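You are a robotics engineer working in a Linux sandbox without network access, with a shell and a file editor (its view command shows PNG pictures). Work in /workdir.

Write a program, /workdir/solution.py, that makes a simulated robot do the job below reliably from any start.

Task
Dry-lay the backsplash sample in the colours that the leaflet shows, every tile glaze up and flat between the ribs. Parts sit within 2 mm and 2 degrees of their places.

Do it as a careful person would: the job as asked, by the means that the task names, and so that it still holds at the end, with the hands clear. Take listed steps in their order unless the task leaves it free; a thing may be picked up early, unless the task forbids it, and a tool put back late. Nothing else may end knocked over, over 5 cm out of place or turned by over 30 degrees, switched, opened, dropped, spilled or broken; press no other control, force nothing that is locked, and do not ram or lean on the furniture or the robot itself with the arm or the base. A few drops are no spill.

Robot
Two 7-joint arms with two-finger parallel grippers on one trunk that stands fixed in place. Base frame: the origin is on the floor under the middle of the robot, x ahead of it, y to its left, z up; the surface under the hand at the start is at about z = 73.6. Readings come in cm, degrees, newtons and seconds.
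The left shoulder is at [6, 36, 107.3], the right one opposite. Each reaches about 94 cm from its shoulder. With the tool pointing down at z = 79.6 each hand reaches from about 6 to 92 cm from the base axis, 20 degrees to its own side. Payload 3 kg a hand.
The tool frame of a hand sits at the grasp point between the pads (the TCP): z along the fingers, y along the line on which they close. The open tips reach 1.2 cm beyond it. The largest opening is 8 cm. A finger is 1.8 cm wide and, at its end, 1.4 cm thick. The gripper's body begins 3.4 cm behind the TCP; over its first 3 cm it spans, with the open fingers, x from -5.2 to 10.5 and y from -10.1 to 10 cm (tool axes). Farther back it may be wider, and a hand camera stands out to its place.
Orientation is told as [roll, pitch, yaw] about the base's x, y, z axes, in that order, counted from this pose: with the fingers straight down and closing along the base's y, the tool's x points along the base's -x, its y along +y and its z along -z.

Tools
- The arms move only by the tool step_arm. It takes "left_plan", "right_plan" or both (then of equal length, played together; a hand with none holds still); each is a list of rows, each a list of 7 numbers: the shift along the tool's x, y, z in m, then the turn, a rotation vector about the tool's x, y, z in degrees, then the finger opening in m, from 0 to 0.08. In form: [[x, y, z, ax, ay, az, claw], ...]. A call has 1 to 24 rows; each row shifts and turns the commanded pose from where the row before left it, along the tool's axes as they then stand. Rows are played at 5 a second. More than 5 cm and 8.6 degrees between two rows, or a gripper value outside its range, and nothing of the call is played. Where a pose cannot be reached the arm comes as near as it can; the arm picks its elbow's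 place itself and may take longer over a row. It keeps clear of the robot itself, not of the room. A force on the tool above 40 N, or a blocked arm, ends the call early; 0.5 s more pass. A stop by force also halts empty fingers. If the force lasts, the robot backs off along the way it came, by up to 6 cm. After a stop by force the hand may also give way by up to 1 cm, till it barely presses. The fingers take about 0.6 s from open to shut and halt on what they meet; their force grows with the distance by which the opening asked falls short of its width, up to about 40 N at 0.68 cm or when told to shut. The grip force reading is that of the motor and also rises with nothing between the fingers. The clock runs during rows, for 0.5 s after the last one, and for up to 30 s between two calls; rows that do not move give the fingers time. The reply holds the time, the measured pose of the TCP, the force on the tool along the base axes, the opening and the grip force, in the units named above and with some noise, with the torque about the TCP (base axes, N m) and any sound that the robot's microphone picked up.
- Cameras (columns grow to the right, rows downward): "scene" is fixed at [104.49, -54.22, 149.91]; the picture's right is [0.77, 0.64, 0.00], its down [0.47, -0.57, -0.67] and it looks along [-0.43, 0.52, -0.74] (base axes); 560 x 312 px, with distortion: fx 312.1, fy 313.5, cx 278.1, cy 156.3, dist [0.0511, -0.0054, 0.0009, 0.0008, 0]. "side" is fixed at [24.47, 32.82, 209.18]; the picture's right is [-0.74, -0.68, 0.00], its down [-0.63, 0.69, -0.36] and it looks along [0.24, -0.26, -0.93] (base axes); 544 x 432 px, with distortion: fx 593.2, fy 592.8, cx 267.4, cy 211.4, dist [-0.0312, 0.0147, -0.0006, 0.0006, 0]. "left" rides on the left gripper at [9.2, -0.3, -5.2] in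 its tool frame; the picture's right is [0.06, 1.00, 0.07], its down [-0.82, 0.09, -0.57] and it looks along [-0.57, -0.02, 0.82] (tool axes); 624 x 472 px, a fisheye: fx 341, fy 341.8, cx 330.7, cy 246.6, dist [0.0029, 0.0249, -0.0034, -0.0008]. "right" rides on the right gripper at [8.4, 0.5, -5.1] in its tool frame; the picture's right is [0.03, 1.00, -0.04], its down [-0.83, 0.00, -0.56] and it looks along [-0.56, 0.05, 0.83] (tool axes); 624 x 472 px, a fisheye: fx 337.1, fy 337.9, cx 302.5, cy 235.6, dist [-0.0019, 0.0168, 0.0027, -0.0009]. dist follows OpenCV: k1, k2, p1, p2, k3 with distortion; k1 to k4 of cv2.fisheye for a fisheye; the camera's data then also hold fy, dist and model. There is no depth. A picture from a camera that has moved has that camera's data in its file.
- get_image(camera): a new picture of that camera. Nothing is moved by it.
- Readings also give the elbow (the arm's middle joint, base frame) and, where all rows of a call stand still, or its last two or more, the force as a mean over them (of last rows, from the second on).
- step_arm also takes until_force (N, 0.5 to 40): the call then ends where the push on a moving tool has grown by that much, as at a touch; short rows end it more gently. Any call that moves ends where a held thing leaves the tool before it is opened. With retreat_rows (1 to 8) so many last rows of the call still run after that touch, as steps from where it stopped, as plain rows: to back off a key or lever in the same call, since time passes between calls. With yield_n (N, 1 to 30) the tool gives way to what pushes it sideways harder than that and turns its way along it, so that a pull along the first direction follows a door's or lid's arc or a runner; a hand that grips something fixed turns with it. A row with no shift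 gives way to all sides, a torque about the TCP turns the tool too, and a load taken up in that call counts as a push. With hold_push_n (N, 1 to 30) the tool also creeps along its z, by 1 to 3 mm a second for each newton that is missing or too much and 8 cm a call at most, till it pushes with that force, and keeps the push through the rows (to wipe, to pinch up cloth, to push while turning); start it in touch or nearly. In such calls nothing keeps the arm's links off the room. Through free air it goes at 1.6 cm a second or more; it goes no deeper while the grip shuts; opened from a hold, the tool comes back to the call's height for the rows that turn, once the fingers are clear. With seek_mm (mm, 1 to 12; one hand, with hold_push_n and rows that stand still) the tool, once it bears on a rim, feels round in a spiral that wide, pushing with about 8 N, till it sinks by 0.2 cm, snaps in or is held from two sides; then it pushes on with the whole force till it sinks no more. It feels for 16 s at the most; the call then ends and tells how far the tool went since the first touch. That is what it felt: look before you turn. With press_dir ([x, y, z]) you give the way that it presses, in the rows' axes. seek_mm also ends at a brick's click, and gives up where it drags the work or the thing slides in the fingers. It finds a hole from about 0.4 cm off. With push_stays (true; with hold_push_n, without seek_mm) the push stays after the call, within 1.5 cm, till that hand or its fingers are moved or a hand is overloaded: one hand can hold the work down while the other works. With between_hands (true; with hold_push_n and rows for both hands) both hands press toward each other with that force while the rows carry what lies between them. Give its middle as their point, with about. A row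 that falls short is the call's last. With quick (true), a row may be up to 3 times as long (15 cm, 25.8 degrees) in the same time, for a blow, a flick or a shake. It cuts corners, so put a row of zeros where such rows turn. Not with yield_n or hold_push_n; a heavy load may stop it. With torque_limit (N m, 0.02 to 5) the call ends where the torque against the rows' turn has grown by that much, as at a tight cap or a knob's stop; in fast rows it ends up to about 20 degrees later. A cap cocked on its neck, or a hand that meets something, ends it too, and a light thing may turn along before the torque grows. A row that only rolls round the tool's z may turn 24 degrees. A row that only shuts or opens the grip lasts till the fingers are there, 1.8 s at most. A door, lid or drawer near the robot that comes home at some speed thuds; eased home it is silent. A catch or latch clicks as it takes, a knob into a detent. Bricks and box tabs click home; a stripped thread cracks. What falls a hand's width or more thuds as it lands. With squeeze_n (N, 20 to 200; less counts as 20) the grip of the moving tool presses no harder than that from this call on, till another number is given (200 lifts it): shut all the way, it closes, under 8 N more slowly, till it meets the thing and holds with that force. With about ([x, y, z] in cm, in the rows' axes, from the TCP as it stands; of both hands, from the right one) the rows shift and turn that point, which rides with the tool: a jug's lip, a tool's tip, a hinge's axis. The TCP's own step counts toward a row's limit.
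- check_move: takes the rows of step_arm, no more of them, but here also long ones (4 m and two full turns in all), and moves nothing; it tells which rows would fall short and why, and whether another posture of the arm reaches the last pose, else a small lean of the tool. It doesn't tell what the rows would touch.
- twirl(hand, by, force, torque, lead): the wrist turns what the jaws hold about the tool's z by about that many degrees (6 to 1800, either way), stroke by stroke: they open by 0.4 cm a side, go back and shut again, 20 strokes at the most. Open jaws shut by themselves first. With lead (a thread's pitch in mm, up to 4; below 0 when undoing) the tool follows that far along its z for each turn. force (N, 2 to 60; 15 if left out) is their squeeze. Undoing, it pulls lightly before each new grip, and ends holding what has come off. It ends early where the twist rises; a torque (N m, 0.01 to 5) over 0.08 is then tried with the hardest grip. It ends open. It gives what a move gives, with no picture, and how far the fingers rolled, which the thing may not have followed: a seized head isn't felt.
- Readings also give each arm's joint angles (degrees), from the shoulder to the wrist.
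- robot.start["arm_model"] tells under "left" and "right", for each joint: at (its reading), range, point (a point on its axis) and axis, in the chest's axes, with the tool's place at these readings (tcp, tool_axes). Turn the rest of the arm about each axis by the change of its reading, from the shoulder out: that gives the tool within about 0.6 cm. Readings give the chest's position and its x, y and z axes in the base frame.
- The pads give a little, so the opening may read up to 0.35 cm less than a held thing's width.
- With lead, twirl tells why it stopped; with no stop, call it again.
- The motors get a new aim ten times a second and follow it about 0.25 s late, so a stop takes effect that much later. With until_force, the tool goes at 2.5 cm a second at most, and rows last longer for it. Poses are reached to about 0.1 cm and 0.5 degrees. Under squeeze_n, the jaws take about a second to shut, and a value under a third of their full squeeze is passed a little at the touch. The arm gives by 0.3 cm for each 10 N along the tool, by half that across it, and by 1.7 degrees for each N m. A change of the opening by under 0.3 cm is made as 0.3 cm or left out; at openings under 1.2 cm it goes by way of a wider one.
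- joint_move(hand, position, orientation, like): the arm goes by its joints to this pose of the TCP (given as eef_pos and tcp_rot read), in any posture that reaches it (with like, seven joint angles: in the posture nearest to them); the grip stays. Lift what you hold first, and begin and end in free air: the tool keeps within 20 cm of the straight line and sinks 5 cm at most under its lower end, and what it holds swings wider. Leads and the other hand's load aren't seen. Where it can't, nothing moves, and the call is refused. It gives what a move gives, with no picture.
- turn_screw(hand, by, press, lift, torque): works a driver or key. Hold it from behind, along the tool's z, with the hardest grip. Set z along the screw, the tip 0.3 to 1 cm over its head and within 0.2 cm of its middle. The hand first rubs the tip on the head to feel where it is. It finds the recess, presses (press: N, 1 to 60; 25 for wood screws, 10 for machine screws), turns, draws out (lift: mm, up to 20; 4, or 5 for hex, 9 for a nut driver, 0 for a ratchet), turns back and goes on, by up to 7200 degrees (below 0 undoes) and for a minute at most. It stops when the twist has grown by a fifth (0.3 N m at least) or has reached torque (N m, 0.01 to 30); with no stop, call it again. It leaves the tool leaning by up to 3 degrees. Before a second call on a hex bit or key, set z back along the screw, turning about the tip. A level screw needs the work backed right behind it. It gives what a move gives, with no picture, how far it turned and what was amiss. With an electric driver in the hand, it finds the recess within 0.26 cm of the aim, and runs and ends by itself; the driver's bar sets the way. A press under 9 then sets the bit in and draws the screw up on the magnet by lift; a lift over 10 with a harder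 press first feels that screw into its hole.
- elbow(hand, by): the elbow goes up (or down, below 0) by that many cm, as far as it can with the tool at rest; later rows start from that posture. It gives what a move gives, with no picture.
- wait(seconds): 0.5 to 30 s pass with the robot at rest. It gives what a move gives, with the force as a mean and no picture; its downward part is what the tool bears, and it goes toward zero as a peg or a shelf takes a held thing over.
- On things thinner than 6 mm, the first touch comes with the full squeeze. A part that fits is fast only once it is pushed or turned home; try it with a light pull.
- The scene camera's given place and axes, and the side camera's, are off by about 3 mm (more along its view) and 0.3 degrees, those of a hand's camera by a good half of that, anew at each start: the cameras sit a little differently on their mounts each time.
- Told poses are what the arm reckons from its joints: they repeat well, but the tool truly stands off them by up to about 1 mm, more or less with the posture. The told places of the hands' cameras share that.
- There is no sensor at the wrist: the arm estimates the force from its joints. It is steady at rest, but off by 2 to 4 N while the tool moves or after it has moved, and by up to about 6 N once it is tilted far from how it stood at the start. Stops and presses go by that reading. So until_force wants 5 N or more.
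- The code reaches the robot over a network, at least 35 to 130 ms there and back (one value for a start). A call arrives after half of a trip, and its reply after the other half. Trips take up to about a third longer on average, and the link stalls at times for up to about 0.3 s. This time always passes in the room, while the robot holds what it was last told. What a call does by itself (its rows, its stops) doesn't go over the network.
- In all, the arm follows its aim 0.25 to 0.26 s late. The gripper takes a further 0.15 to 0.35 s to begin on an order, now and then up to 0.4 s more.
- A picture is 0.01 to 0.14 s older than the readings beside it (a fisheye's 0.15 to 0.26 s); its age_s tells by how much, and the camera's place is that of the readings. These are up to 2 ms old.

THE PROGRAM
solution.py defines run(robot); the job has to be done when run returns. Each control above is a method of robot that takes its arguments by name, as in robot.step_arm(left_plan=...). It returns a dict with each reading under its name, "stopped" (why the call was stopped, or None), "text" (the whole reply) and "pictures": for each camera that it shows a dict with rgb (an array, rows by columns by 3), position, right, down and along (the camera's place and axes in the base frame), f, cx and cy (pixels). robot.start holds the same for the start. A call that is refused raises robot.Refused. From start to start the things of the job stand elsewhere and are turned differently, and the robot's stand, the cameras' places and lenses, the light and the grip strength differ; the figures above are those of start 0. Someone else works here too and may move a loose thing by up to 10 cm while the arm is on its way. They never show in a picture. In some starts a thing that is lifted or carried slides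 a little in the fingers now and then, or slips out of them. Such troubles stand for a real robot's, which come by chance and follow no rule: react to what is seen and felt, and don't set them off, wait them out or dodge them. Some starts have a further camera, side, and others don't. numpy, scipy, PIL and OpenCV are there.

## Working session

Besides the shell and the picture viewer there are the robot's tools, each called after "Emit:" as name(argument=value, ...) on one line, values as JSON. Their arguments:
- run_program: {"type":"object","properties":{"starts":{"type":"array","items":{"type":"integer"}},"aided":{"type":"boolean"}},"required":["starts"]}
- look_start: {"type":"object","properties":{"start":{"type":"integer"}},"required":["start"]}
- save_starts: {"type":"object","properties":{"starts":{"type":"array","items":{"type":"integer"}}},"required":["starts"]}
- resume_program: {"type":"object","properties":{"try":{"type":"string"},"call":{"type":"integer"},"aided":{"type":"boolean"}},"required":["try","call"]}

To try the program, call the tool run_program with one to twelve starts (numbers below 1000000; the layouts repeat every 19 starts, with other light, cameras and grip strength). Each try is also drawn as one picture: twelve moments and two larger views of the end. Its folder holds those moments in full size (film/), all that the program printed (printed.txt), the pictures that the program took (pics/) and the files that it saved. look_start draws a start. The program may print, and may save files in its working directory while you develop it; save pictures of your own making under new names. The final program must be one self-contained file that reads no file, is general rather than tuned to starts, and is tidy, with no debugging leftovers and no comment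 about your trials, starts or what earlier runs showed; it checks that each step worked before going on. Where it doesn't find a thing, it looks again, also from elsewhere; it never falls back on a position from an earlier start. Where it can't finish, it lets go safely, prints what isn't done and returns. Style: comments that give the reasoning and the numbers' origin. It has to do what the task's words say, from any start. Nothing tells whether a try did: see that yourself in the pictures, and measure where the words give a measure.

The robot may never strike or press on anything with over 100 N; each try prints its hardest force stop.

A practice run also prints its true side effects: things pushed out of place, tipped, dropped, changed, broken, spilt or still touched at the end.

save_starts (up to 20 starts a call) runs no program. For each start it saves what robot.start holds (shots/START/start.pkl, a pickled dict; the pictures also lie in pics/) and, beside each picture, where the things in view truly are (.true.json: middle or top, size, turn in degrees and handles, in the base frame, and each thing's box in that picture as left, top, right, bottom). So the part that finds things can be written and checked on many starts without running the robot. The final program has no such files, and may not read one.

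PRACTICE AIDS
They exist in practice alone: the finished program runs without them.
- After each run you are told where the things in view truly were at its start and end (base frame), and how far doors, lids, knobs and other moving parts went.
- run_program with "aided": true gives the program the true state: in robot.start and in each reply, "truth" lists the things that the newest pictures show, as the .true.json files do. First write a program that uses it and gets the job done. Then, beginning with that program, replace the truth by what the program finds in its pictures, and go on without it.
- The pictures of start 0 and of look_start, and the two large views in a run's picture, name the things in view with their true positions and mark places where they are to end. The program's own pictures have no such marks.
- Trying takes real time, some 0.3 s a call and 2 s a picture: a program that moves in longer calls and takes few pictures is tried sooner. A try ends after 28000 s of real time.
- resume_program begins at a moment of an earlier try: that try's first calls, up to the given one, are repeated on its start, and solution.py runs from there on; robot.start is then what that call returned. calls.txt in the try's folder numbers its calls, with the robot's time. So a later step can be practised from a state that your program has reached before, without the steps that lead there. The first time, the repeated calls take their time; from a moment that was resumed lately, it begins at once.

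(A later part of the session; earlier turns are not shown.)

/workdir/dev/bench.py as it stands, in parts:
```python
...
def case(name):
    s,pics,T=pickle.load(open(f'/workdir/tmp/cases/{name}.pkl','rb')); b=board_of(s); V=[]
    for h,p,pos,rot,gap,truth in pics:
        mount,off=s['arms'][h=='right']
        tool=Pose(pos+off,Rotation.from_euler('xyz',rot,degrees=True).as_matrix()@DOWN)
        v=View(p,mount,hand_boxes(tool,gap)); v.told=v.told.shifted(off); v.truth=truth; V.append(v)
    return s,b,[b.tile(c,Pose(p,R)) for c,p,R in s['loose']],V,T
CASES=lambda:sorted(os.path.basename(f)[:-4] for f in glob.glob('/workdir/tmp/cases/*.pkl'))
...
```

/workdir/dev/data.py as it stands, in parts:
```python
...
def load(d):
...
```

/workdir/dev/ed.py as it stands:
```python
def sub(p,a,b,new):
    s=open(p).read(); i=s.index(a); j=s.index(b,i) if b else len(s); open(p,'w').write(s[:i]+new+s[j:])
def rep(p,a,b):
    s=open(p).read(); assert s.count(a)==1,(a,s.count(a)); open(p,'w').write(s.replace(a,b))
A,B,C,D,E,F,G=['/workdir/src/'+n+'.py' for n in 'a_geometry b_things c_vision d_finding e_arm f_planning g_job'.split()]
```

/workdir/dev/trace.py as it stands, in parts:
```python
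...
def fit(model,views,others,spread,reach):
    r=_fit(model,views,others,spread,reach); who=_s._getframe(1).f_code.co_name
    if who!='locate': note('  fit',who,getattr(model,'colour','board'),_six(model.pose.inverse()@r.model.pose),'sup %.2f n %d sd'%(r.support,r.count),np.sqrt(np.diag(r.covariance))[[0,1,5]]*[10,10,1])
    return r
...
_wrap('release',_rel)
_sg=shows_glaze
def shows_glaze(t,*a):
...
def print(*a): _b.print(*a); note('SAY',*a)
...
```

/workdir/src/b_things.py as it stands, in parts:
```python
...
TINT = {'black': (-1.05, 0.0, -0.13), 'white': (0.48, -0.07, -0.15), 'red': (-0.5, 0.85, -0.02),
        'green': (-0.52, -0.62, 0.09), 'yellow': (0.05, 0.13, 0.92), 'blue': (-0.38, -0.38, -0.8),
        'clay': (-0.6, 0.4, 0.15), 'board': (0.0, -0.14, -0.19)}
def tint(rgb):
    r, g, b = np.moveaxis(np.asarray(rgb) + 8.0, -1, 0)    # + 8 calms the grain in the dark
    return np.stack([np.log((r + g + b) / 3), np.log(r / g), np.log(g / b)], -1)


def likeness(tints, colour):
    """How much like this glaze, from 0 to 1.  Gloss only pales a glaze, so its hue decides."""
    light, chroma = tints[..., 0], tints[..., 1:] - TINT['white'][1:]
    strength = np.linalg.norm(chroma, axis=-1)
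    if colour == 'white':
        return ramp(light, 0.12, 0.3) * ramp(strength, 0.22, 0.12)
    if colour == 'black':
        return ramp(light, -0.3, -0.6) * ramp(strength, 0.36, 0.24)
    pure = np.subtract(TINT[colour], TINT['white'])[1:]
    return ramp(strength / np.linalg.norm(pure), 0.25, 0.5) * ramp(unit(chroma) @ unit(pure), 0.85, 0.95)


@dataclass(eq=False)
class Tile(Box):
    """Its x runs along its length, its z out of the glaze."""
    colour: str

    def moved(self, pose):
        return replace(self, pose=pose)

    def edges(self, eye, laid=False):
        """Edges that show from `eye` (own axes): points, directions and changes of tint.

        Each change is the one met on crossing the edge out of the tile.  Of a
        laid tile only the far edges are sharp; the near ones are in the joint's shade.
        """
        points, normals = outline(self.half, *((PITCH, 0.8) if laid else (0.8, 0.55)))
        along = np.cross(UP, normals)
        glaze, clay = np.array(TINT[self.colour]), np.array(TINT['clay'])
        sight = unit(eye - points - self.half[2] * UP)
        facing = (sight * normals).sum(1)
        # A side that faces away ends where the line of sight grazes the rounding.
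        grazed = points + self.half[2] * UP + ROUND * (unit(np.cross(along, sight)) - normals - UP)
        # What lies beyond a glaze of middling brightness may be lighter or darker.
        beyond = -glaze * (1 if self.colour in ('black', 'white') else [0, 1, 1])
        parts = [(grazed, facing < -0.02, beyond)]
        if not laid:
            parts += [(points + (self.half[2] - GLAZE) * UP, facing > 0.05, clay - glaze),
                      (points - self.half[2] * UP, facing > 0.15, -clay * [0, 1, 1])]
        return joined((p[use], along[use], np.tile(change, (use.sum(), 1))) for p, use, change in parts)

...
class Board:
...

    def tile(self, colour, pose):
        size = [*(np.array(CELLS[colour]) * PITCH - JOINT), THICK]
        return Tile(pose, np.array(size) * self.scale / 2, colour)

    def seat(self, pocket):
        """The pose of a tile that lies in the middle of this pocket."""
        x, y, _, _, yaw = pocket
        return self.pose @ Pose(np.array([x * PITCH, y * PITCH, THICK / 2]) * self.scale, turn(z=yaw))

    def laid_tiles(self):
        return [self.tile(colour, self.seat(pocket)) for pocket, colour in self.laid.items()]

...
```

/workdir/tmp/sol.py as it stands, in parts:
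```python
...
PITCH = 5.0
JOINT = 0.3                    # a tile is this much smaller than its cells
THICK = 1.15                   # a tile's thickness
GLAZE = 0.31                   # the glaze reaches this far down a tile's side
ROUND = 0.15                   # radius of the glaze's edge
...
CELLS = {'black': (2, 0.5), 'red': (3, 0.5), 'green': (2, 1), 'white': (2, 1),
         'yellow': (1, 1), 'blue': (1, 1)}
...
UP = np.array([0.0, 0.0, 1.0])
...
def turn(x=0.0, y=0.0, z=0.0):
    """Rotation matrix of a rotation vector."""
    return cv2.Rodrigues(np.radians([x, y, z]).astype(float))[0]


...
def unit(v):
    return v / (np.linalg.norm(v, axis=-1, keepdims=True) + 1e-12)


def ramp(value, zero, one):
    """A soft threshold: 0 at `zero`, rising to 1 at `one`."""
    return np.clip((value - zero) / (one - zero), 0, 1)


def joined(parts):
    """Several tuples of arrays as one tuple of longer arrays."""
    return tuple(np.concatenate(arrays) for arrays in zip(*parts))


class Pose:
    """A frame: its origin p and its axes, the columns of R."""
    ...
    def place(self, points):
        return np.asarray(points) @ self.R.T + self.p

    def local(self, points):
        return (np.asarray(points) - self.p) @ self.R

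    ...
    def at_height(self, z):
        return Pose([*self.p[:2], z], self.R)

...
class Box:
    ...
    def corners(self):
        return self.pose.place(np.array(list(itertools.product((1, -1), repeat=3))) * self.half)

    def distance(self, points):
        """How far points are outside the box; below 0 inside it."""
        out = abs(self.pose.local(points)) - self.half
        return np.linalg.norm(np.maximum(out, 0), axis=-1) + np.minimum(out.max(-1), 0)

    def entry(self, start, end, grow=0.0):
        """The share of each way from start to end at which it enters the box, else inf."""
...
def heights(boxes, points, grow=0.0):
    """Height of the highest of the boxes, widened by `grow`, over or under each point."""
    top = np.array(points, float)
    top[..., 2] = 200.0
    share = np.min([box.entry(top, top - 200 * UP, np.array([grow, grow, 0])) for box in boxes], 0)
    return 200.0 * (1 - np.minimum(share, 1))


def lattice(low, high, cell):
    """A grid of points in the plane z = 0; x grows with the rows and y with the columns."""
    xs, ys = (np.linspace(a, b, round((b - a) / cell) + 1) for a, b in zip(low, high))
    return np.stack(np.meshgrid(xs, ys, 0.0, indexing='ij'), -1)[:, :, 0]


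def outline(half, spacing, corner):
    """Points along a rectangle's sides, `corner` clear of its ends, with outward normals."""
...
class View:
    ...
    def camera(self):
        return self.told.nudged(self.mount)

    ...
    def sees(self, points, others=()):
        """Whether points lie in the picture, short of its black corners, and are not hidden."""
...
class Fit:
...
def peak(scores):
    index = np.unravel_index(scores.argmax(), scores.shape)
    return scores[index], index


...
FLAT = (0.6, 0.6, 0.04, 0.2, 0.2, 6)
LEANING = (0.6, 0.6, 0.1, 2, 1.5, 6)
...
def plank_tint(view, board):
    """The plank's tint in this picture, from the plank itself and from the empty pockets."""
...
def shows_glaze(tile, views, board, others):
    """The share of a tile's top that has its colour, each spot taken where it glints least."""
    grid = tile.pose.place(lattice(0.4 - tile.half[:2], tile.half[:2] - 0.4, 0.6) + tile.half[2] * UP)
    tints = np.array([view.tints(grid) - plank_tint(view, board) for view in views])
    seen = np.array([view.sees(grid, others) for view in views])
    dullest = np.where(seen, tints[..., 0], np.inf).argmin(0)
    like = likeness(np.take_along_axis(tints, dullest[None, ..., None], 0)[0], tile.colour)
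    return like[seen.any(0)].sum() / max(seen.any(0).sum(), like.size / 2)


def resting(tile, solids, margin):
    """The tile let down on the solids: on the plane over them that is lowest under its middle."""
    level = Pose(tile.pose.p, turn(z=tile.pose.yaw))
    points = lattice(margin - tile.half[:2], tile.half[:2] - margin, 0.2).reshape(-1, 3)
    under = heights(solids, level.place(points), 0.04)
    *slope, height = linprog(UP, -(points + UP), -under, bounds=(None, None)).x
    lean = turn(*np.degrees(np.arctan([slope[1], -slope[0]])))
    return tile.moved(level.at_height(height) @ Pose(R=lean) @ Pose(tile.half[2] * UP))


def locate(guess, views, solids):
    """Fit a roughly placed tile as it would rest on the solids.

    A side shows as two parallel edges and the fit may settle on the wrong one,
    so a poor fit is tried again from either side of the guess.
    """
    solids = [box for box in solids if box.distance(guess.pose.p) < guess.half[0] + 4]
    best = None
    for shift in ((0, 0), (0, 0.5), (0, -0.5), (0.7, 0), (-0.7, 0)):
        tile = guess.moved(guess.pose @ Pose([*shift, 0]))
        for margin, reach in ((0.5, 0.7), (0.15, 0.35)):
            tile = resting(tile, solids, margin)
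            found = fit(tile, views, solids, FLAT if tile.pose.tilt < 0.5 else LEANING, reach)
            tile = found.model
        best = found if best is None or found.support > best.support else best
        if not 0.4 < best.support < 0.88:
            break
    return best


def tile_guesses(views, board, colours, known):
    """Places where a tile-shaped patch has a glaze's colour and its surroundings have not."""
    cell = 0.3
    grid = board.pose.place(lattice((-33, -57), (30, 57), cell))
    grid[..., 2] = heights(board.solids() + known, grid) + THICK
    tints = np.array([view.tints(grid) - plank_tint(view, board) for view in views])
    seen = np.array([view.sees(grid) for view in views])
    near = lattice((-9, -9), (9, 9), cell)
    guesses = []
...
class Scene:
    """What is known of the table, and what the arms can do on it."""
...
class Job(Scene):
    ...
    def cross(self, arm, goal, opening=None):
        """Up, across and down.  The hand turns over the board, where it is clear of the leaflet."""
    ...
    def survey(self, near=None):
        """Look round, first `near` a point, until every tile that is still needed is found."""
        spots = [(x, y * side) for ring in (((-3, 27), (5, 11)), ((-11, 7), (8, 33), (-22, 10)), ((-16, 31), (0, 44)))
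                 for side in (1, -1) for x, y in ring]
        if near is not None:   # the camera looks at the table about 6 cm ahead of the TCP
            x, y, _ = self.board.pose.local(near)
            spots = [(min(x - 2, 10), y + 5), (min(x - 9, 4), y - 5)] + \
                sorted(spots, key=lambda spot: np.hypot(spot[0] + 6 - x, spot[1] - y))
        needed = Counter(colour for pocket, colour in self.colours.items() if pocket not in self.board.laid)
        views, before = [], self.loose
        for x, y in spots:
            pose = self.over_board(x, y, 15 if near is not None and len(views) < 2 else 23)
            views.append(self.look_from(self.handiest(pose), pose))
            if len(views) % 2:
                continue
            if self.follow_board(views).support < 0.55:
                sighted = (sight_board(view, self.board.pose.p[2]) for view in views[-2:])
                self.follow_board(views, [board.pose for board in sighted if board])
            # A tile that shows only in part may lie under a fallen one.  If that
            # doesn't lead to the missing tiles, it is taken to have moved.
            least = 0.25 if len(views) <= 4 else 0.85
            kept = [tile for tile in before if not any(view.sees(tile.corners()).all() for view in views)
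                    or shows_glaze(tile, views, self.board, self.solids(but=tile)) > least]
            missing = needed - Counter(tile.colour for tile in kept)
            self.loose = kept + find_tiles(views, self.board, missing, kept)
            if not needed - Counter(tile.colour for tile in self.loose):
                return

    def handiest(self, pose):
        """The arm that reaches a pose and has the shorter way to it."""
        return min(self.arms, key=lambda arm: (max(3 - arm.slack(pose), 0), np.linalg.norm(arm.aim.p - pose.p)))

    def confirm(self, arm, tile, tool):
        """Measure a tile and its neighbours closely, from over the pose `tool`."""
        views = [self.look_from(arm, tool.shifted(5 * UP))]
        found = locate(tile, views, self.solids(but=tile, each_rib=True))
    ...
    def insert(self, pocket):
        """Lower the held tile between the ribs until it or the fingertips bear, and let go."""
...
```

View /workdir/tmp/a.png

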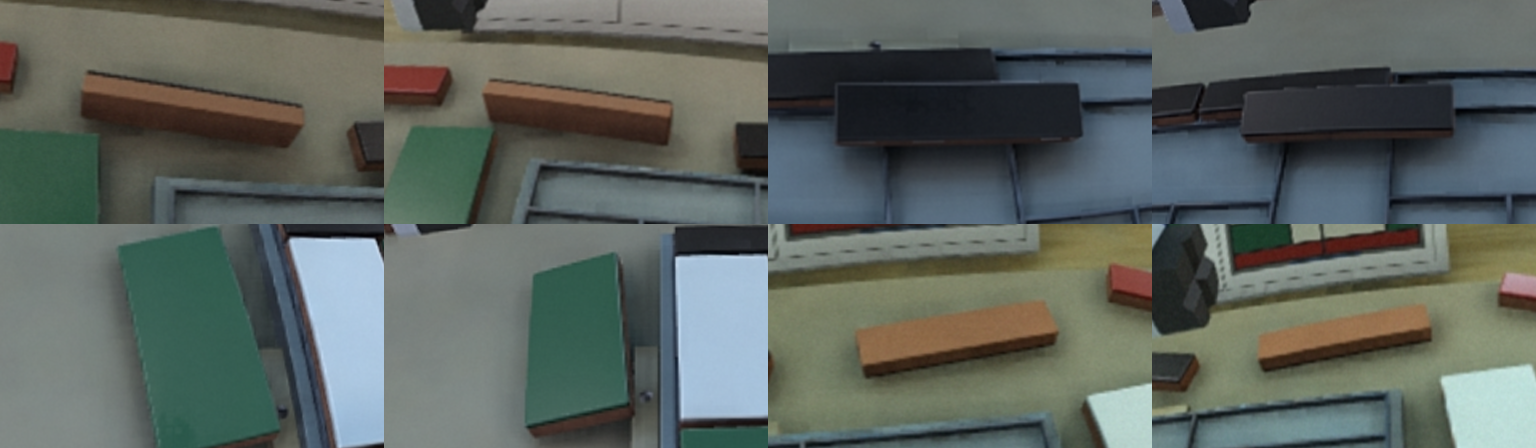

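```bash
cd /workdir && grep -B2 "touch settle right" runs/010_start10/detail.txt | grep -v "^--" | sed -E "s/\(right hand\).*//; s/\{'until_force'://" | cut -c1-125 | sed -n '4,21p'; python - <<'EOF'
import pickle,numpy as np
L=pickle.load(open('/workdir/runs/010_start10/log.pkl','rb'))
for i,(n,k,r) in enumerate(L):
    if n=='step_arm' and 'right_plan' in k and k.get('until_force')==6 and r['stopped'] and r['right_finger_gap']<.1: print(i,r['right_eef_pos'],r['right_joint angles'],r['right_elbow'])
print(r['stopped'] or '',[x[2]['stopped'] for x in L if x[2].get('stopped')][0])
T=[x[2]['truth'] for x in L if x[0]=='get_image'][-3]
print([(q['name'][:3],q['foot_top_z'],q['tilt']) for q in T][:16])
m=L[0][2]['arm_model']; print(m['left']['range'],m['right']['range'])
EOF
```

```text
    150 263.3 r 2 {} [70.49, 4.77, 80.37] [0.1, 0.3, 88.6] F [0.4, 0.1, 0.3] g 0.0 
    151 266.7 r 20  6} [70.49, 4.78, 78.92] [0.1, 0.3, 88.6] F [-0.4, 1.2, 0.2] g 0.0 stopped in row 14 
  touch settle right -0.02
    817 1440.9 r 2 {} [66.57, -5.12, 80.42] [0.0, -0.1, 88.8] F [-0.5, -0.2, -0.9] g 0.0 
    818 1444.0 r 20  6} [66.56, -5.12, 79.08] [0.2, 0.1, 88.5] F [-2.8, -1.7, 5.0] g 0.0 stopped in row 13 
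  touch settle right 0.14
    926 1623.1 r 3  9} [56.63, 0.04, 80.38] [0.1, -0.1, 88.9] F [-1.0, 0.0, -0.5] g 0.0 
    927 1625.8 r 20  6} [56.65, -0.02, 79.34] [0.1, -0.1, 88.9] F [-0.8, 1.4, 0.6] g 0.0 stopped in row 10 
  touch settle right 0.40
    932 1635.4 r 2 {} [56.63, 0.02, 80.43] [0.1, -0.1, 88.9] F [-1.4, 1.6, -0.6] g 0.0 
    933 1638.3 r 20  6} [56.65, -0.01, 79.06] [0.1, -0.1, 88.9] F [-1.2, 1.5, 0.4] g 0.0 stopped in row 11 
  touch settle right 0.12
    1034 1794.4 r 2 {} [52.83, -2.32, 80.4] [-0.1, 0.2, 89.0] F [-0.2, 1.0, -1.3] g 0.0 
    1035 1797.2 r 20  6} [52.79, -2.37, 79.05] [-0.1, 0.2, 88.9] F [-0.8, 0.3, -0.5] g 0.0 stopped in row 11 
  touch settle right 0.11
    1077 1861.0 r 2 {} [70.39, -5.18, 80.37] [0.0, 0.0, 88.5] F [-1.6, 0.6, -0.3] g 0.0 
    1078 1864.2 r 20  6} [70.38, -5.18, 79.07] [0.0, 0.0, 88.5] F [-2.4, 0.3, -0.5] g 0.0 stopped in row 13 
  touch settle right 0.13
24 [56.69, 0.04, 77.79] [26.0, 39.2, 9.3, 109.6, -11.4, 31.9, 44.1] [29.0, -23.3, 126.7]
145 [70.51, 4.75, 79.18] [29.0, 60.4, 5.0, 65.7, -5.6, 53.9, -53.9] [33.21, -20.11, 115.7]
151 [70.49, 4.78, 78.92] [29.0, 61.1, 5.2, 64.8, -5.8, 54.6, -53.7] [33.32, -20.0, 115.41]
775 [68.11, -21.44, 77.87] [134.2, -84.3, -104.8, 99.9, -86.8, 74.4, 39.8] [33.8, -53.11, 108.31]
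818 [66.56, -5.12, 79.08] [154.8, -84.0, -104.7, 89.3, -83.5, 75.7, -26.0] [38.0, -42.31, 108.49]
927 [56.65, -0.02, 79.34] [157.0, -71.9, -111.5, 104.6, -76.4, 65.4, -13.8] [37.5, -41.0, 114.21]
933 [56.65, -0.01, 79.06] [157.2, -72.0, -111.9, 104.5, -76.4, 65.1, -13.8] [37.5, -40.89, 114.19]
1035 [52.79, -2.37, 79.05] [150.0, -73.6, -108.4, 114.1, -81.7, 67.2, -9.2] [36.81, -44.72, 113.7]
1078 [70.38, -5.18, 79.07] [159.1, -85.8, -104.3, 79.6, -83.1, 76.8, -31.2] [38.4, -39.79, 107.62]
 stopped in row 14 (left hand): the force on the tool changed by as much as was asked; the commanded pose now lies on the row's line, as far along as the tool got
[('bla', [76.6, 77.8], 0), ('bla', [76.6, 77.8], 0), ('bla', [76.6, 77.8], 0), ('gre', [76.6, 77.8], 0), ('whi', [76.6, 77.8], 0), ('yel', [76.6, 77.8], 0), ('whi', [76.6, 77.8], 0), ('gre', [76.6, 77.8], 0), ('whi', [76.6, 77.8], 0), ('gre', [76.6, 77.8], 0), ('blu', [76.6, 77.8], 0), ('gre', [76.6, 77.8], 0), ('whi', [76.6, 77.8], 0), ('red', [76.6, 77.8], 0), ('red', [76.6, 77.8], 0), ('rib', [75.4, 77.1], 0)]
[[-164.0, 164.0], [-99.0, 99.0], [-164.0, 164.0], [6.0, 174.0], [-164.0, 164.0], [-33.0, 179.0], [-209.0, 119.0]] [[-164.0, 164.0], [-99.0, 99.0], [-164.0, 164.0], [6.0, 174.0], [-164.0, 164.0], [-33.0, 179.0], [-209.0, 119.0]]
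```

```bash
cd /workdir && python - <<'EOF'
import pickle,numpy as np,glob
for d in ['010_start10','010_start14','010_start17','009_start1']:
    L=pickle.load(open(f'/workdir/runs/{d}/log.pkl','rb'))
    for h in('left','right'):
        J=[(i,r[h+'_joint angles'],r[h+'_eef_pos']) for i,(n,k,r) in enumerate(L) if n=='step_arm' and h+'_plan' in k]
        P=[(i,j) for i,j,p in J if abs(p[0]-42)<.5 and abs(abs(p[1])-46)<.5]
        print(d,h,' '.join('%d:%d/%d/%d'%(i,*j[:3]) for i,j in P[::max(1,len(P)//9)]),'| max|j3| %d'%max(abs(j[2]) for i,j,p in J))
        if d=='010_start10' and h=='right':
            k=next(n for n,(i,j,p) in enumerate(J) if abs(j[2])>60)
            for i,j,p in J[k-4:k+3]: print('    ',i,j,p)
    del L
EOF
```

```text
010_start10 left 20:-7/-24/-8 96:-13/-24/-1 196:-1/-26/-14 212:0/-26/-16 262:25/-33/-41 280:26/-33/-42 320:27/-33/-43 420:29/-34/-46 666:121/33/-136 767:30/-34/-46 880:38/-41/-54 1042:47/-50/-61 | max|j3| 136
010_start10 right 5:-6/-24/-9 50:-8/-25/-7 191:0/-25/-15 209:4/-25/-20 243:11/-27/-28 275:15/-28/-32 309:24/-31/-41 369:43/-44/-59 636:62/-80/-68 731:64/-82/-68 844:42/-44/-57 1037:58/-68/-67 1090:61/-74/-68 | max|j3| 132
     363 [55.6, 30.2, -35.5, 93.8, 19.6, 62.0, 15.3] [66.43, -6.26, 99.49]
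     365 [74.6, 25.6, -31.8, 98.9, 15.5, 59.5, 38.3] [50.68, 12.0, 99.63]
     367 [85.9, 17.6, -31.6, 109.7, 11.2, 55.3, 49.9] [39.75, 15.2, 99.62]
     369 [43.2, -44.3, -59.0, 153.0, -42.5, 61.8, 16.6] [42.0, -46.18, 99.27]
     421 [163.8, -69.6, -113.5, 91.4, -86.1, 61.5, -14.0] [67.59, 1.81, 84.27]
     423 [155.8, -65.5, -111.6, 101.2, -85.9, 60.2, -12.6] [65.61, -2.15, 85.61]
     425 [163.8, -70.2, -113.3, 92.1, -88.7, 61.8, -12.4] [67.32, 2.0, 83.8]
010_start14 left 20:-6/-24/-9 241:-16/-24/0 373:-31/-25/16 503:-23/-25/8 647:-23/-24/8 805:-14/-24/-1 1010:-30/-26/16 1083:-41/-27/26 1157:-38/-26/23 1332:-37/-26/21 1399:-30/-25/15 | max|j3| 60
010_start14 right 5:-7/-25/-8 238:25/-32/-41 352:43/-44/-58 500:32/-35/-48 642:34/-37/-50 802:63/-81/-68 1007:21/-30/-37 1080:36/-38/-53 1154:17/-29/-33 1321:24/-32/-40 1396:22/-31/-38 | max|j3| 139
010_start17 left 20:-7/-25/-8 45:-13/-25/-2 112:-25/-25/9 403:-25/-25/10 452:-27/-25/12 554:-25/-26/10 647:-15/-23/0 752:-17/-24/1 803:-18/-24/2 | max|j3| 40
010_start17 right 5:-5/-25/-10 36:-7/-24/-9 50:-7/-24/-9 181:-11/-24/-4 424:3/-26/-19 518:19/-30/-36 596:11/-28/-28 686:0/-25/-17 798:7/-26/-24 808:6/-26/-23 | max|j3| 40
009_start1 left 20:-6/-25/-9 47:-6/-25/-9 85:-28/-25/13 136:-29/-25/13 303:-16/-24/1 359:-9/-24/-5 416:-12/-24/-3 579:-25/-25/10 618:-27/-25/11 | max|j3| 39
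009_start1 right 5:-5/-25/-10 42:0/-25/-15 52:0/-25/-15 121:-12/-24/-3 221:-13/-24/-1 329:-22/-24/6 389:5/-26/-22 519:7/-26/-23 613:5/-26/-22 623:4/-26/-20 | max|j3| 40
```

```bash
cd /workdir && grep -c "face" src/b_things.py; python - <<'EOF'
import sys; sys.path.insert(0,'dev')
from ed import *
sub(B,"def likeness(","@dataclass(eq=False)\nclass Board",'''def likeness(tints, colour):
    """How much like this colour, from 0 to 1.  Gloss only pales a glaze, so its hue decides."""
    light, chroma = tints[..., 0], tints[..., 1:] - TINT['white'][1:]
    strength = np.linalg.norm(chroma, axis=-1)
    if colour == 'white':
        return ramp(light, 0.12, 0.3) * ramp(strength, 0.22, 0.12)
    if colour == 'black':
        return ramp(light, -0.3, -0.6) * ramp(strength, 0.36, 0.24)
    pure, rival = (np.subtract(TINT[name], TINT['white'])[1:] for name in (colour, 'red' if colour == 'clay' else 'clay'))
    hue = unit(chroma) @ unit(pure)
    nearer = ramp(hue - unit(chroma) @ unit(rival), -0.02, 0.02)       # red and clay are only 25 degrees apart
    return ramp(strength / np.linalg.norm(pure), 0.25, 0.5) * ramp(hue, 0.85, 0.95) * nearer


# Which way the glaze looks in a tile's axes, by the face that is up.
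GLAZE_WAY = {'glaze': UP, 'back': -UP, 'side': np.array([0.0, 1.0, 0.0])}


@dataclass(eq=False)
class Tile(Box):
    """Its x runs along its length, its z out of the face that is up."""
    colour: str
    face: str = 'glaze'

    def moved(self, pose):
        return replace(self, pose=pose)

    @property
    def top_colour(self):
        return self.colour if self.face == 'glaze' else 'clay'

    def edges(self, eye, laid=False):
        """Edges that show from `eye` (own axes): points, directions and changes of tint.

        Each change is the one met on crossing the edge out of the tile.  Of a
        laid tile only the far edges are sharp; the near ones are in the joint's shade.
        """
        points, normals = outline(self.half, *((PITCH, 0.8) if laid else (0.8, 0.55)))
        top, foot, along = points + self.half[2] * UP, points - self.half[2] * UP, np.cross(UP, normals)
        glaze, clay, way = np.array(TINT[self.colour]), np.array(TINT['clay']), GLAZE_WAY[self.face]

        def outward(spots):
            # What lies beyond a surface of middling brightness may be lighter or darker.
            glazed = spots @ way > self.half @ abs(way) - GLAZE
            return -np.where(glazed[:, None], glaze * [self.colour in ('black', 'white'), 1, 1], clay * [0, 1, 1])

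        sight = unit(eye - top)
        facing = (sight * normals).sum(1)
        # A side that faces away ends where the line of sight grazes the rounding.
        grazed = top + ROUND * (unit(np.cross(along, sight)) - normals - UP)
        parts = [(grazed, facing < -0.02, outward(grazed))]
        if not laid:
            seam = {'glaze': (top - GLAZE * UP, facing > 0.05, clay - glaze),
                    'back': (foot + GLAZE * UP, facing > 0.05, glaze - clay),
                    'side': (top - GLAZE * normals, normals @ way > 0.5, glaze - clay)}
            parts += [seam[self.face], (foot, facing > 0.15, outward(foot))]
        return joined((p[use], along[use], np.broadcast_to(change, p.shape)[use]) for p, use, change in parts)


''')
sub(B,"    def tile(self, colour, pose):","    def seat(",'''    def tile(self, colour, pose, face='glaze'):
        length, width = np.array(CELLS[colour]) * PITCH - JOINT
        size = (length, THICK, width) if face == 'side' else (length, width, THICK)
        return Tile(pose, np.array(size) * self.scale / 2, colour, face)

''')
rep(D,"0)[0], tile.colour)","0)[0], tile.top_colour)")
sub(D,"def resting(","def tile_guesses(",'''def resting(tile, solids, margin):
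    """The tile let down on the solids: on the plane over them that is lowest under its middle.

    What reaches under it by less than `margin` doesn't bear it.
    """
    level = Pose(tile.pose.p, turn(z=tile.pose.yaw))
    points = lattice(margin - tile.half[:2], tile.half[:2] - margin, 0.2).reshape(-1, 3)
    under = heights(solids, level.place(points), 0.04)
    *slope, height = linprog(UP, -(points + UP), -under, bounds=(None, None)).x
    lean = turn(*np.degrees(np.arctan([slope[1], -slope[0]])))
    return tile.moved(level.at_height(height) @ Pose(R=lean) @ Pose(tile.half[2] * UP))


def locate(guess, views, solids):
    """Fit a roughly placed tile as it would rest on the solids.

    A side shows as two parallel edges and the fit may settle on the wrong one,
    and a tile may hang on something by a mere corner.  So a poor fit is tried
    again with a wider foot and from each side of the guess.
    """
    solids = [box for box in solids if box.distance(guess.pose.p) < guess.half[0] + 4]
    best = fit(guess, views, solids, LEANING, 0.3) if guess.pose.tilt > 3 else Fit(guess, 0, 0, None)
    starts = [(0, 0, 0.4), (0, 0, -0.4)] + [(x, y, 0.15) for x, y in ((0, 0.5), (0, -0.5), (0.7, 0), (-0.7, 0))]
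    for index, (x, y, margin) in enumerate(starts):
        if best.support > 0.88 or (index > 1 and best.support < 0.35):
            break
        tile = guess.moved(guess.pose @ Pose([x, y, 0]))
        for foot, reach in ((margin, 0.7), (margin / 3, 0.35)):
            underside = tile.moved(tile.pose @ Pose(-tile.half[2] * UP))
            tile = resting(underside, solids, foot)
            found = fit(tile, views, solids, FLAT if tile.pose.tilt < 0.5 else LEANING, reach)
            tile = found.model
        best = max(best, found, key=lambda each: each.support)
    return best


''')
sub(D,"def tile_guesses(",None,'''def patches(like, half, cell):
    """Rectangles in a map that are high inside and low all round: (score, row and column, yaw)."""
    near, yaws = lattice((-9, -9), (9, 9), cell), np.arange(0, 180, 5)
    cells = lattice((0, 0), np.subtract(like.shape, 1) * cell, cell)
    scores = []
    for yaw in yaws:
        out = (abs(near @ turn(z=yaw)) - half)[..., :2].max(-1)
        inside, ring = out < 0, (out > 0.1) & (out < 0.9)
        scores.append(cv2.filter2D(like, -1, inside / inside.sum() - ring / ring.sum()))
    scores = np.array(scores)
    for _ in range(7):
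        score, (index, row, column) = peak(scores)
        if score < 0.22:       # a tile in plain view scores over 0.6
            return
        yield score, (row, column), yaws[index]
        patch = Pose(cells[row, column], turn(z=yaws[index]))
        scores[:, (abs(patch.local(cells)) < 1.4 * half)[..., :2].all(-1)] = 0


def tile_guesses(views, board, colours, known, tumbled):
    """Tiles for the places where a patch of their shape has their glaze's colour, or the clay's.

    The pictures are laid on the surface in which the tiles' tops would lie.
    That is smoothed, as a tile bridges the steps under it.
    """
    cell = 0.3
    grid = board.pose.place(lattice((-33, -57), (30, 57), cell))
    grid[..., 2] = cv2.GaussianBlur(heights(board.solids() + known, grid), (0, 0), 0.8 / cell) + THICK
    tints = np.array([view.tints(grid) - plank_tint(view, board) for view in views])
    seen = np.array([view.sees(grid) for view in views])
    guesses = []
    for colour in colours:
        like = likeness(tints, 'clay' if tumbled else colour)
        for layer, view in zip(like, views):
            # Where a known tile of this colour shows, there's no telling if another lies on it.
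            beyond = grid + 8 * unit(grid - view.camera.p)
            for tile in board.laid_tiles() + known:
                if tile.colour == colour and not tumbled:
                    layer[np.isfinite(tile.entry(view.camera.p, beyond, 0.2))] *= 0.4
        like = np.float32((like * seen).sum(0) / np.maximum(seen.sum(0), 1))
        for score, at, yaw in patches(like, board.tile(colour, Pose()).half, cell):
            for face, more in (('back', 0), ('side', 0), ('side', 180)) if tumbled else (('glaze', 0),):
                pose = Pose(grid[at] - THICK / 2 * UP, board.pose.R @ turn(z=yaw + more))
                guesses.append((score, board.tile(colour, pose, face)))
    return [tile for _, tile in sorted(guesses, key=lambda guess: -guess[0])]


def find_tiles(views, board, missing, known, tumbled):
    """Loose tiles, up to the `missing` number of each colour, apart from the `known` ones.

    A guess counts if both its edges and its colour bear it out.  Real tiles
    have a support over 0.7 and nearly all their colour; shadows fall short in one.
    """
    scores = {}
    for guess in tile_guesses(views, board, missing, known, tumbled) if missing else ():
        beside = known + [tile for tile in scores if tile.distance(guess.pose.p) > 0.5]
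        found = locate(guess, views, board.solids(each_rib=True) + beside)
        tile, others = found.model, board.laid_tiles() + beside
        if found.support > 0.6 and found.count > 20:
            share = shows_colour(tile, views, board, others)
            if share > 0.8:
                scores[tile] = found.support + share
    tiles = []
    for tile in sorted(scores, key=scores.get, reverse=True):
        if (sum(other.colour == tile.colour for other in tiles) < missing[tile.colour]
                and all(other.distance(tile.pose.p) > 0.2 for other in board.laid_tiles() + known + tiles)):
            tiles.append(tile)
    return tiles


''')
rep(G,"""            missing = needed - Counter(tile.colour for tile in kept)
            self.loose = kept + find_tiles(views, self.board, missing, kept)
            if not needed - Counter(tile.colour for tile in self.loose):
                return
""","""            self.loose = kept
            for tumbled in (False, True):
                self.loose = self.loose + find_tiles(views, self.board, self.missing(), self.loose, tumbled)
            if not self.missing():
                return

    def missing(self):
        \"\"\"How many tiles of each colour are still needed and not found.\"\"\"
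        needed = Counter(colour for pocket, colour in self.colours.items() if pocket not in self.board.laid)
        return needed - Counter(tile.colour for tile in self.loose)
""")
rep(G,"""        needed = Counter(colour for pocket, colour in self.colours.items() if pocket not in self.board.laid)
        views, before""","""        views, before""")
EOF
sed -i 's/shows_glaze/shows_colour/g' src/*.py dev/trace.py
cat > dev/t_bench.py <<'EOF'
import sys,time; sys.path.insert(0,'/workdir/dev')
from bench import *
ok=0; tot=0; sups=[]; t0=time.time()
for n in CASES():
    if len(sys.argv)>1 and not any(a in n for a in sys.argv[1:]): continue
    s,b,loose,V,T=case(n); V=V[:2]; sc=Scene([]); sc.board=b; sc.loose=loose
    kept=[t for t in loose if not any(v.sees(t.corners()).all() for v in V) or shows_colour(t,V,b,sc.solids(but=t))>.25]
    need=Counter(c for p,c in s['colours'].items() if p not in b.laid); new=[]
    for tu in(False,True): new+=find_tiles(V,b,need-Counter(t.colour for t in kept+new),kept+new,tu)
    for t in new:
        if not any(t.colour in q['name'] and np.linalg.norm(t.pose.p-q['centre'])<1.5 for v in V for q in v.truth): print(n,'FALSE',t.colour,t.face,b.pose.local(t.pose.p),'t%.0f'%t.pose.tilt)
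    for q in T:
        c=[t for t in new if t.colour in q['name'] and np.linalg.norm(t.pose.p-q['centre'])<1.5]; tot+=1
        if not c: print(n,'MISSED',q['name'],b.pose.local(q['centre']),q['yaw'],q['tilt']); continue
        t=c[0]; e=np.linalg.norm(t.pose.p-q['centre']); dt=abs(t.pose.tilt-abs(q['tilt']-{'glaze':0,'side':90,'back':180}[t.face]))
        sup=fit(t,V,b.solids(True)+kept,LEANING,.1).support; sups.append(sup)
        if e>.25 or dt>2.5 or sup<.75 or t.face!='glaze': print(n,t.colour,t.face,'err %.2f tilt %.0f/%d sup %.2f yaw %.0f/%.0f'%(e,t.pose.tilt,q['tilt'],sup,t.pose.yaw,q['yaw']))
        ok+=e<=.25 and dt<=2.5
print(ok,'of',tot,'time %.0f'%(time.time()-t0),np.percentile(sups,[0,10,50]))
EOF
python dev/t_bench.py
```

```text
1
009_start1_0140 FALSE black side [-8.46 24.68  0.13] t45
009_start1_0140 FALSE green side [ -5.25 -49.16   0.01] t0
009_start1_0140 FALSE green side [  0.75 -50.43   1.45] t20
009_start1_0140 MISSED black border tile [-15.8    6.46  -1.7 ] -88.0 0
009_start1_0162 black glaze err 0.17 tilt 18/24 sup 0.71 yaw 92/-86
010_start0_0076 black side err 0.06 tilt 0/90 sup 1.00 yaw -94/-94
010_start10_0173 MISSED black border tile [ 6.66 -2.88  1.38] -92.0 20
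010_start14_0069 FALSE black glaze [14.76  0.77  0.46] t0
010_start14_0069 MISSED black border tile [ 15.91 -12.72  -0.55] -89.0 180
010_start14_0546 FALSE green back [ 14.62 -12.83  -0.65] t0
010_start14_1051 MISSED green oblong tile [ 1.97 -0.73  1.55] 165.0 17
010_start14_1125 FALSE green glaze [3.74 5.42 1.76] t0
010_start14_1125 FALSE black back [ 9.49 -7.45  1.51] t5
010_start14_1174 FALSE black glaze [ 7.04 10.79  1.74] t0
010_start14_1313 MISSED white oblong tile [ 5.23 14.7   1.85] -18.0 0
010_start14_1360 FALSE red glaze [ 27.82 -11.41  -1.8 ] t0
010_start17_0371 FALSE red side [14.7  28.73  0.21] t54
010_start17_0465 blue glaze err 0.15 tilt 3/0 sup 0.98 yaw -13/168
010_start17_0697 MISSED red border tile [ 7.43 25.76 -0.63] 95.0 0
49 of 57 time 217 [0.71 0.88 0.99]
```

```bash
cd /workdir && for s in 0 14 17; do grep -m1 -B5 "no room" runs/010_start$s/detail.txt | sed -E "s/\((right|left) hand\).*//; s/\{'until_force'://" | cut -c1-120; done; grep -h "plan slide" runs/010_start1?/detail.txt | cut -c1-100
```

```text
    126 261.9 l 3  9} [77.21, 1.84, 78.07] [0.0, 0.2, -83.8] F [1.0, 0.8, 0.7] g 2.52 
    127 262.9 l 2 {} [77.36, 1.83, 78.04] [0.0, 0.2, -83.8] F [0.4, 1.8, 0.8] g 2.52 
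    128 264.0 l 2 {} [77.37, 1.84, 78.06] [0.0, 0.2, -83.8] F [0.4, 1.9, 1.0] g 2.52 
    129 265.0 l 2 {} [77.22, 1.84, 78.06] [0.0, 0.2, -83.8] F [-0.2, 1.4, 0.8] g 2.52 
    130 266.5 l 3  6} [77.36, 1.85, 77.16] [0.4, -0.2, -83.7] F [1.1, 3.2, 4.0] g 2.52 
SAY Tile 1 (black): the black tile leaves the fingers no room.
    1121 2354.0 r 6  9} [65.3, 2.8, 81.4] [0.1, 0.0, -10.1] F [0.0, 0.1, -0.4] g 5.06 
    1122 2354.8 r 5 {} [65.31, 2.8, 81.41] [0.1, 0.0, -10.1] F [-0.1, 0.2, -0.2] g 5.06 
    1123 2355.6 r 5 {} [65.31, 2.8, 81.41] [0.1, 0.0, -10.1] F [0.0, 0.3, -0.1] g 5.06 
    1124 2356.4 r 5 {} [65.31, 2.8, 81.41] [0.1, 0.0, -10.1] F [0.0, 0.2, -0.1] g 5.06 
    1125 2357.2 r 6  6} [65.31, 2.8, 81.4] [0.1, 0.0, -10.1] F [-0.1, 0.2, -0.2] g 5.06 
SAY Tile 11 (white): the white tile leaves the fingers no room.
    139 get_image
  locate black 0.4 -0.1 -0.3 -0.0 -0.0 -1.0 sup 0.82 n 31 [70.41 -1.49 77.28] 80.5
    140 263.0 r 5 {} [70.43, -1.54, 81.11] [0.1, -0.2, 80.4] F [-1.6, 0.4, 0.5] g 2.48 
    141 264.4 r 3  9} [70.42, -1.56, 80.01] [0.1, -0.2, 80.4] F [-0.8, 1.5, -0.7] g 2.48 
    142 265.8 r 3  6} [70.44, -1.58, 79.09] [0.1, -0.2, 80.4] F [-2.4, -0.7, 0.8] g 2.48 stopped in row 3 
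SAY Tile 2 (black): the black tile leaves the fingers no room.
 plan slide right bla [74.36 -9.45 75.98] y90 t0 lean 0 [ 2.   -0.04  0.01]
 plan slide left bla [79.55 18.56 76.02] y105 t0 lean 0 [-1.83  0.81 -0.02]
 plan slide right whi [ 68.06 -21.57  76.01] y9 t0 lean 0 [-0.72 -0.69 -0.02]
 plan slide right bla [ 80.93 -28.58  75.41] y92 t0 lean 0 [-0.64  0.77  0.  ]
 plan slide right bla [ 82.47 -12.81  75.38] y71 t0 lean 5 [-1.54 -1.28  0.03]
 plan slide right gre [ 68.36 -14.68  77.53] y163 t13 lean 0 [0.17 1.82 0.28]
 plan slide right gre [ 68.57 -13.91  77.47] y164 t17 lean 0 [0.09 1.   0.34]
 plan slide left bla [78.3   3.   75.59] y80 t0 lean 5 [-0.34  0.94  0.02]
 plan slide right bla [ 77.65 -10.46  75.58] y78 t0 lean 0 [-0.67  0.74  0.02]
 plan slide left bla [81.47 14.7  75.57] y73 t0 lean 0 [-3.61  1.72  0.04]
```

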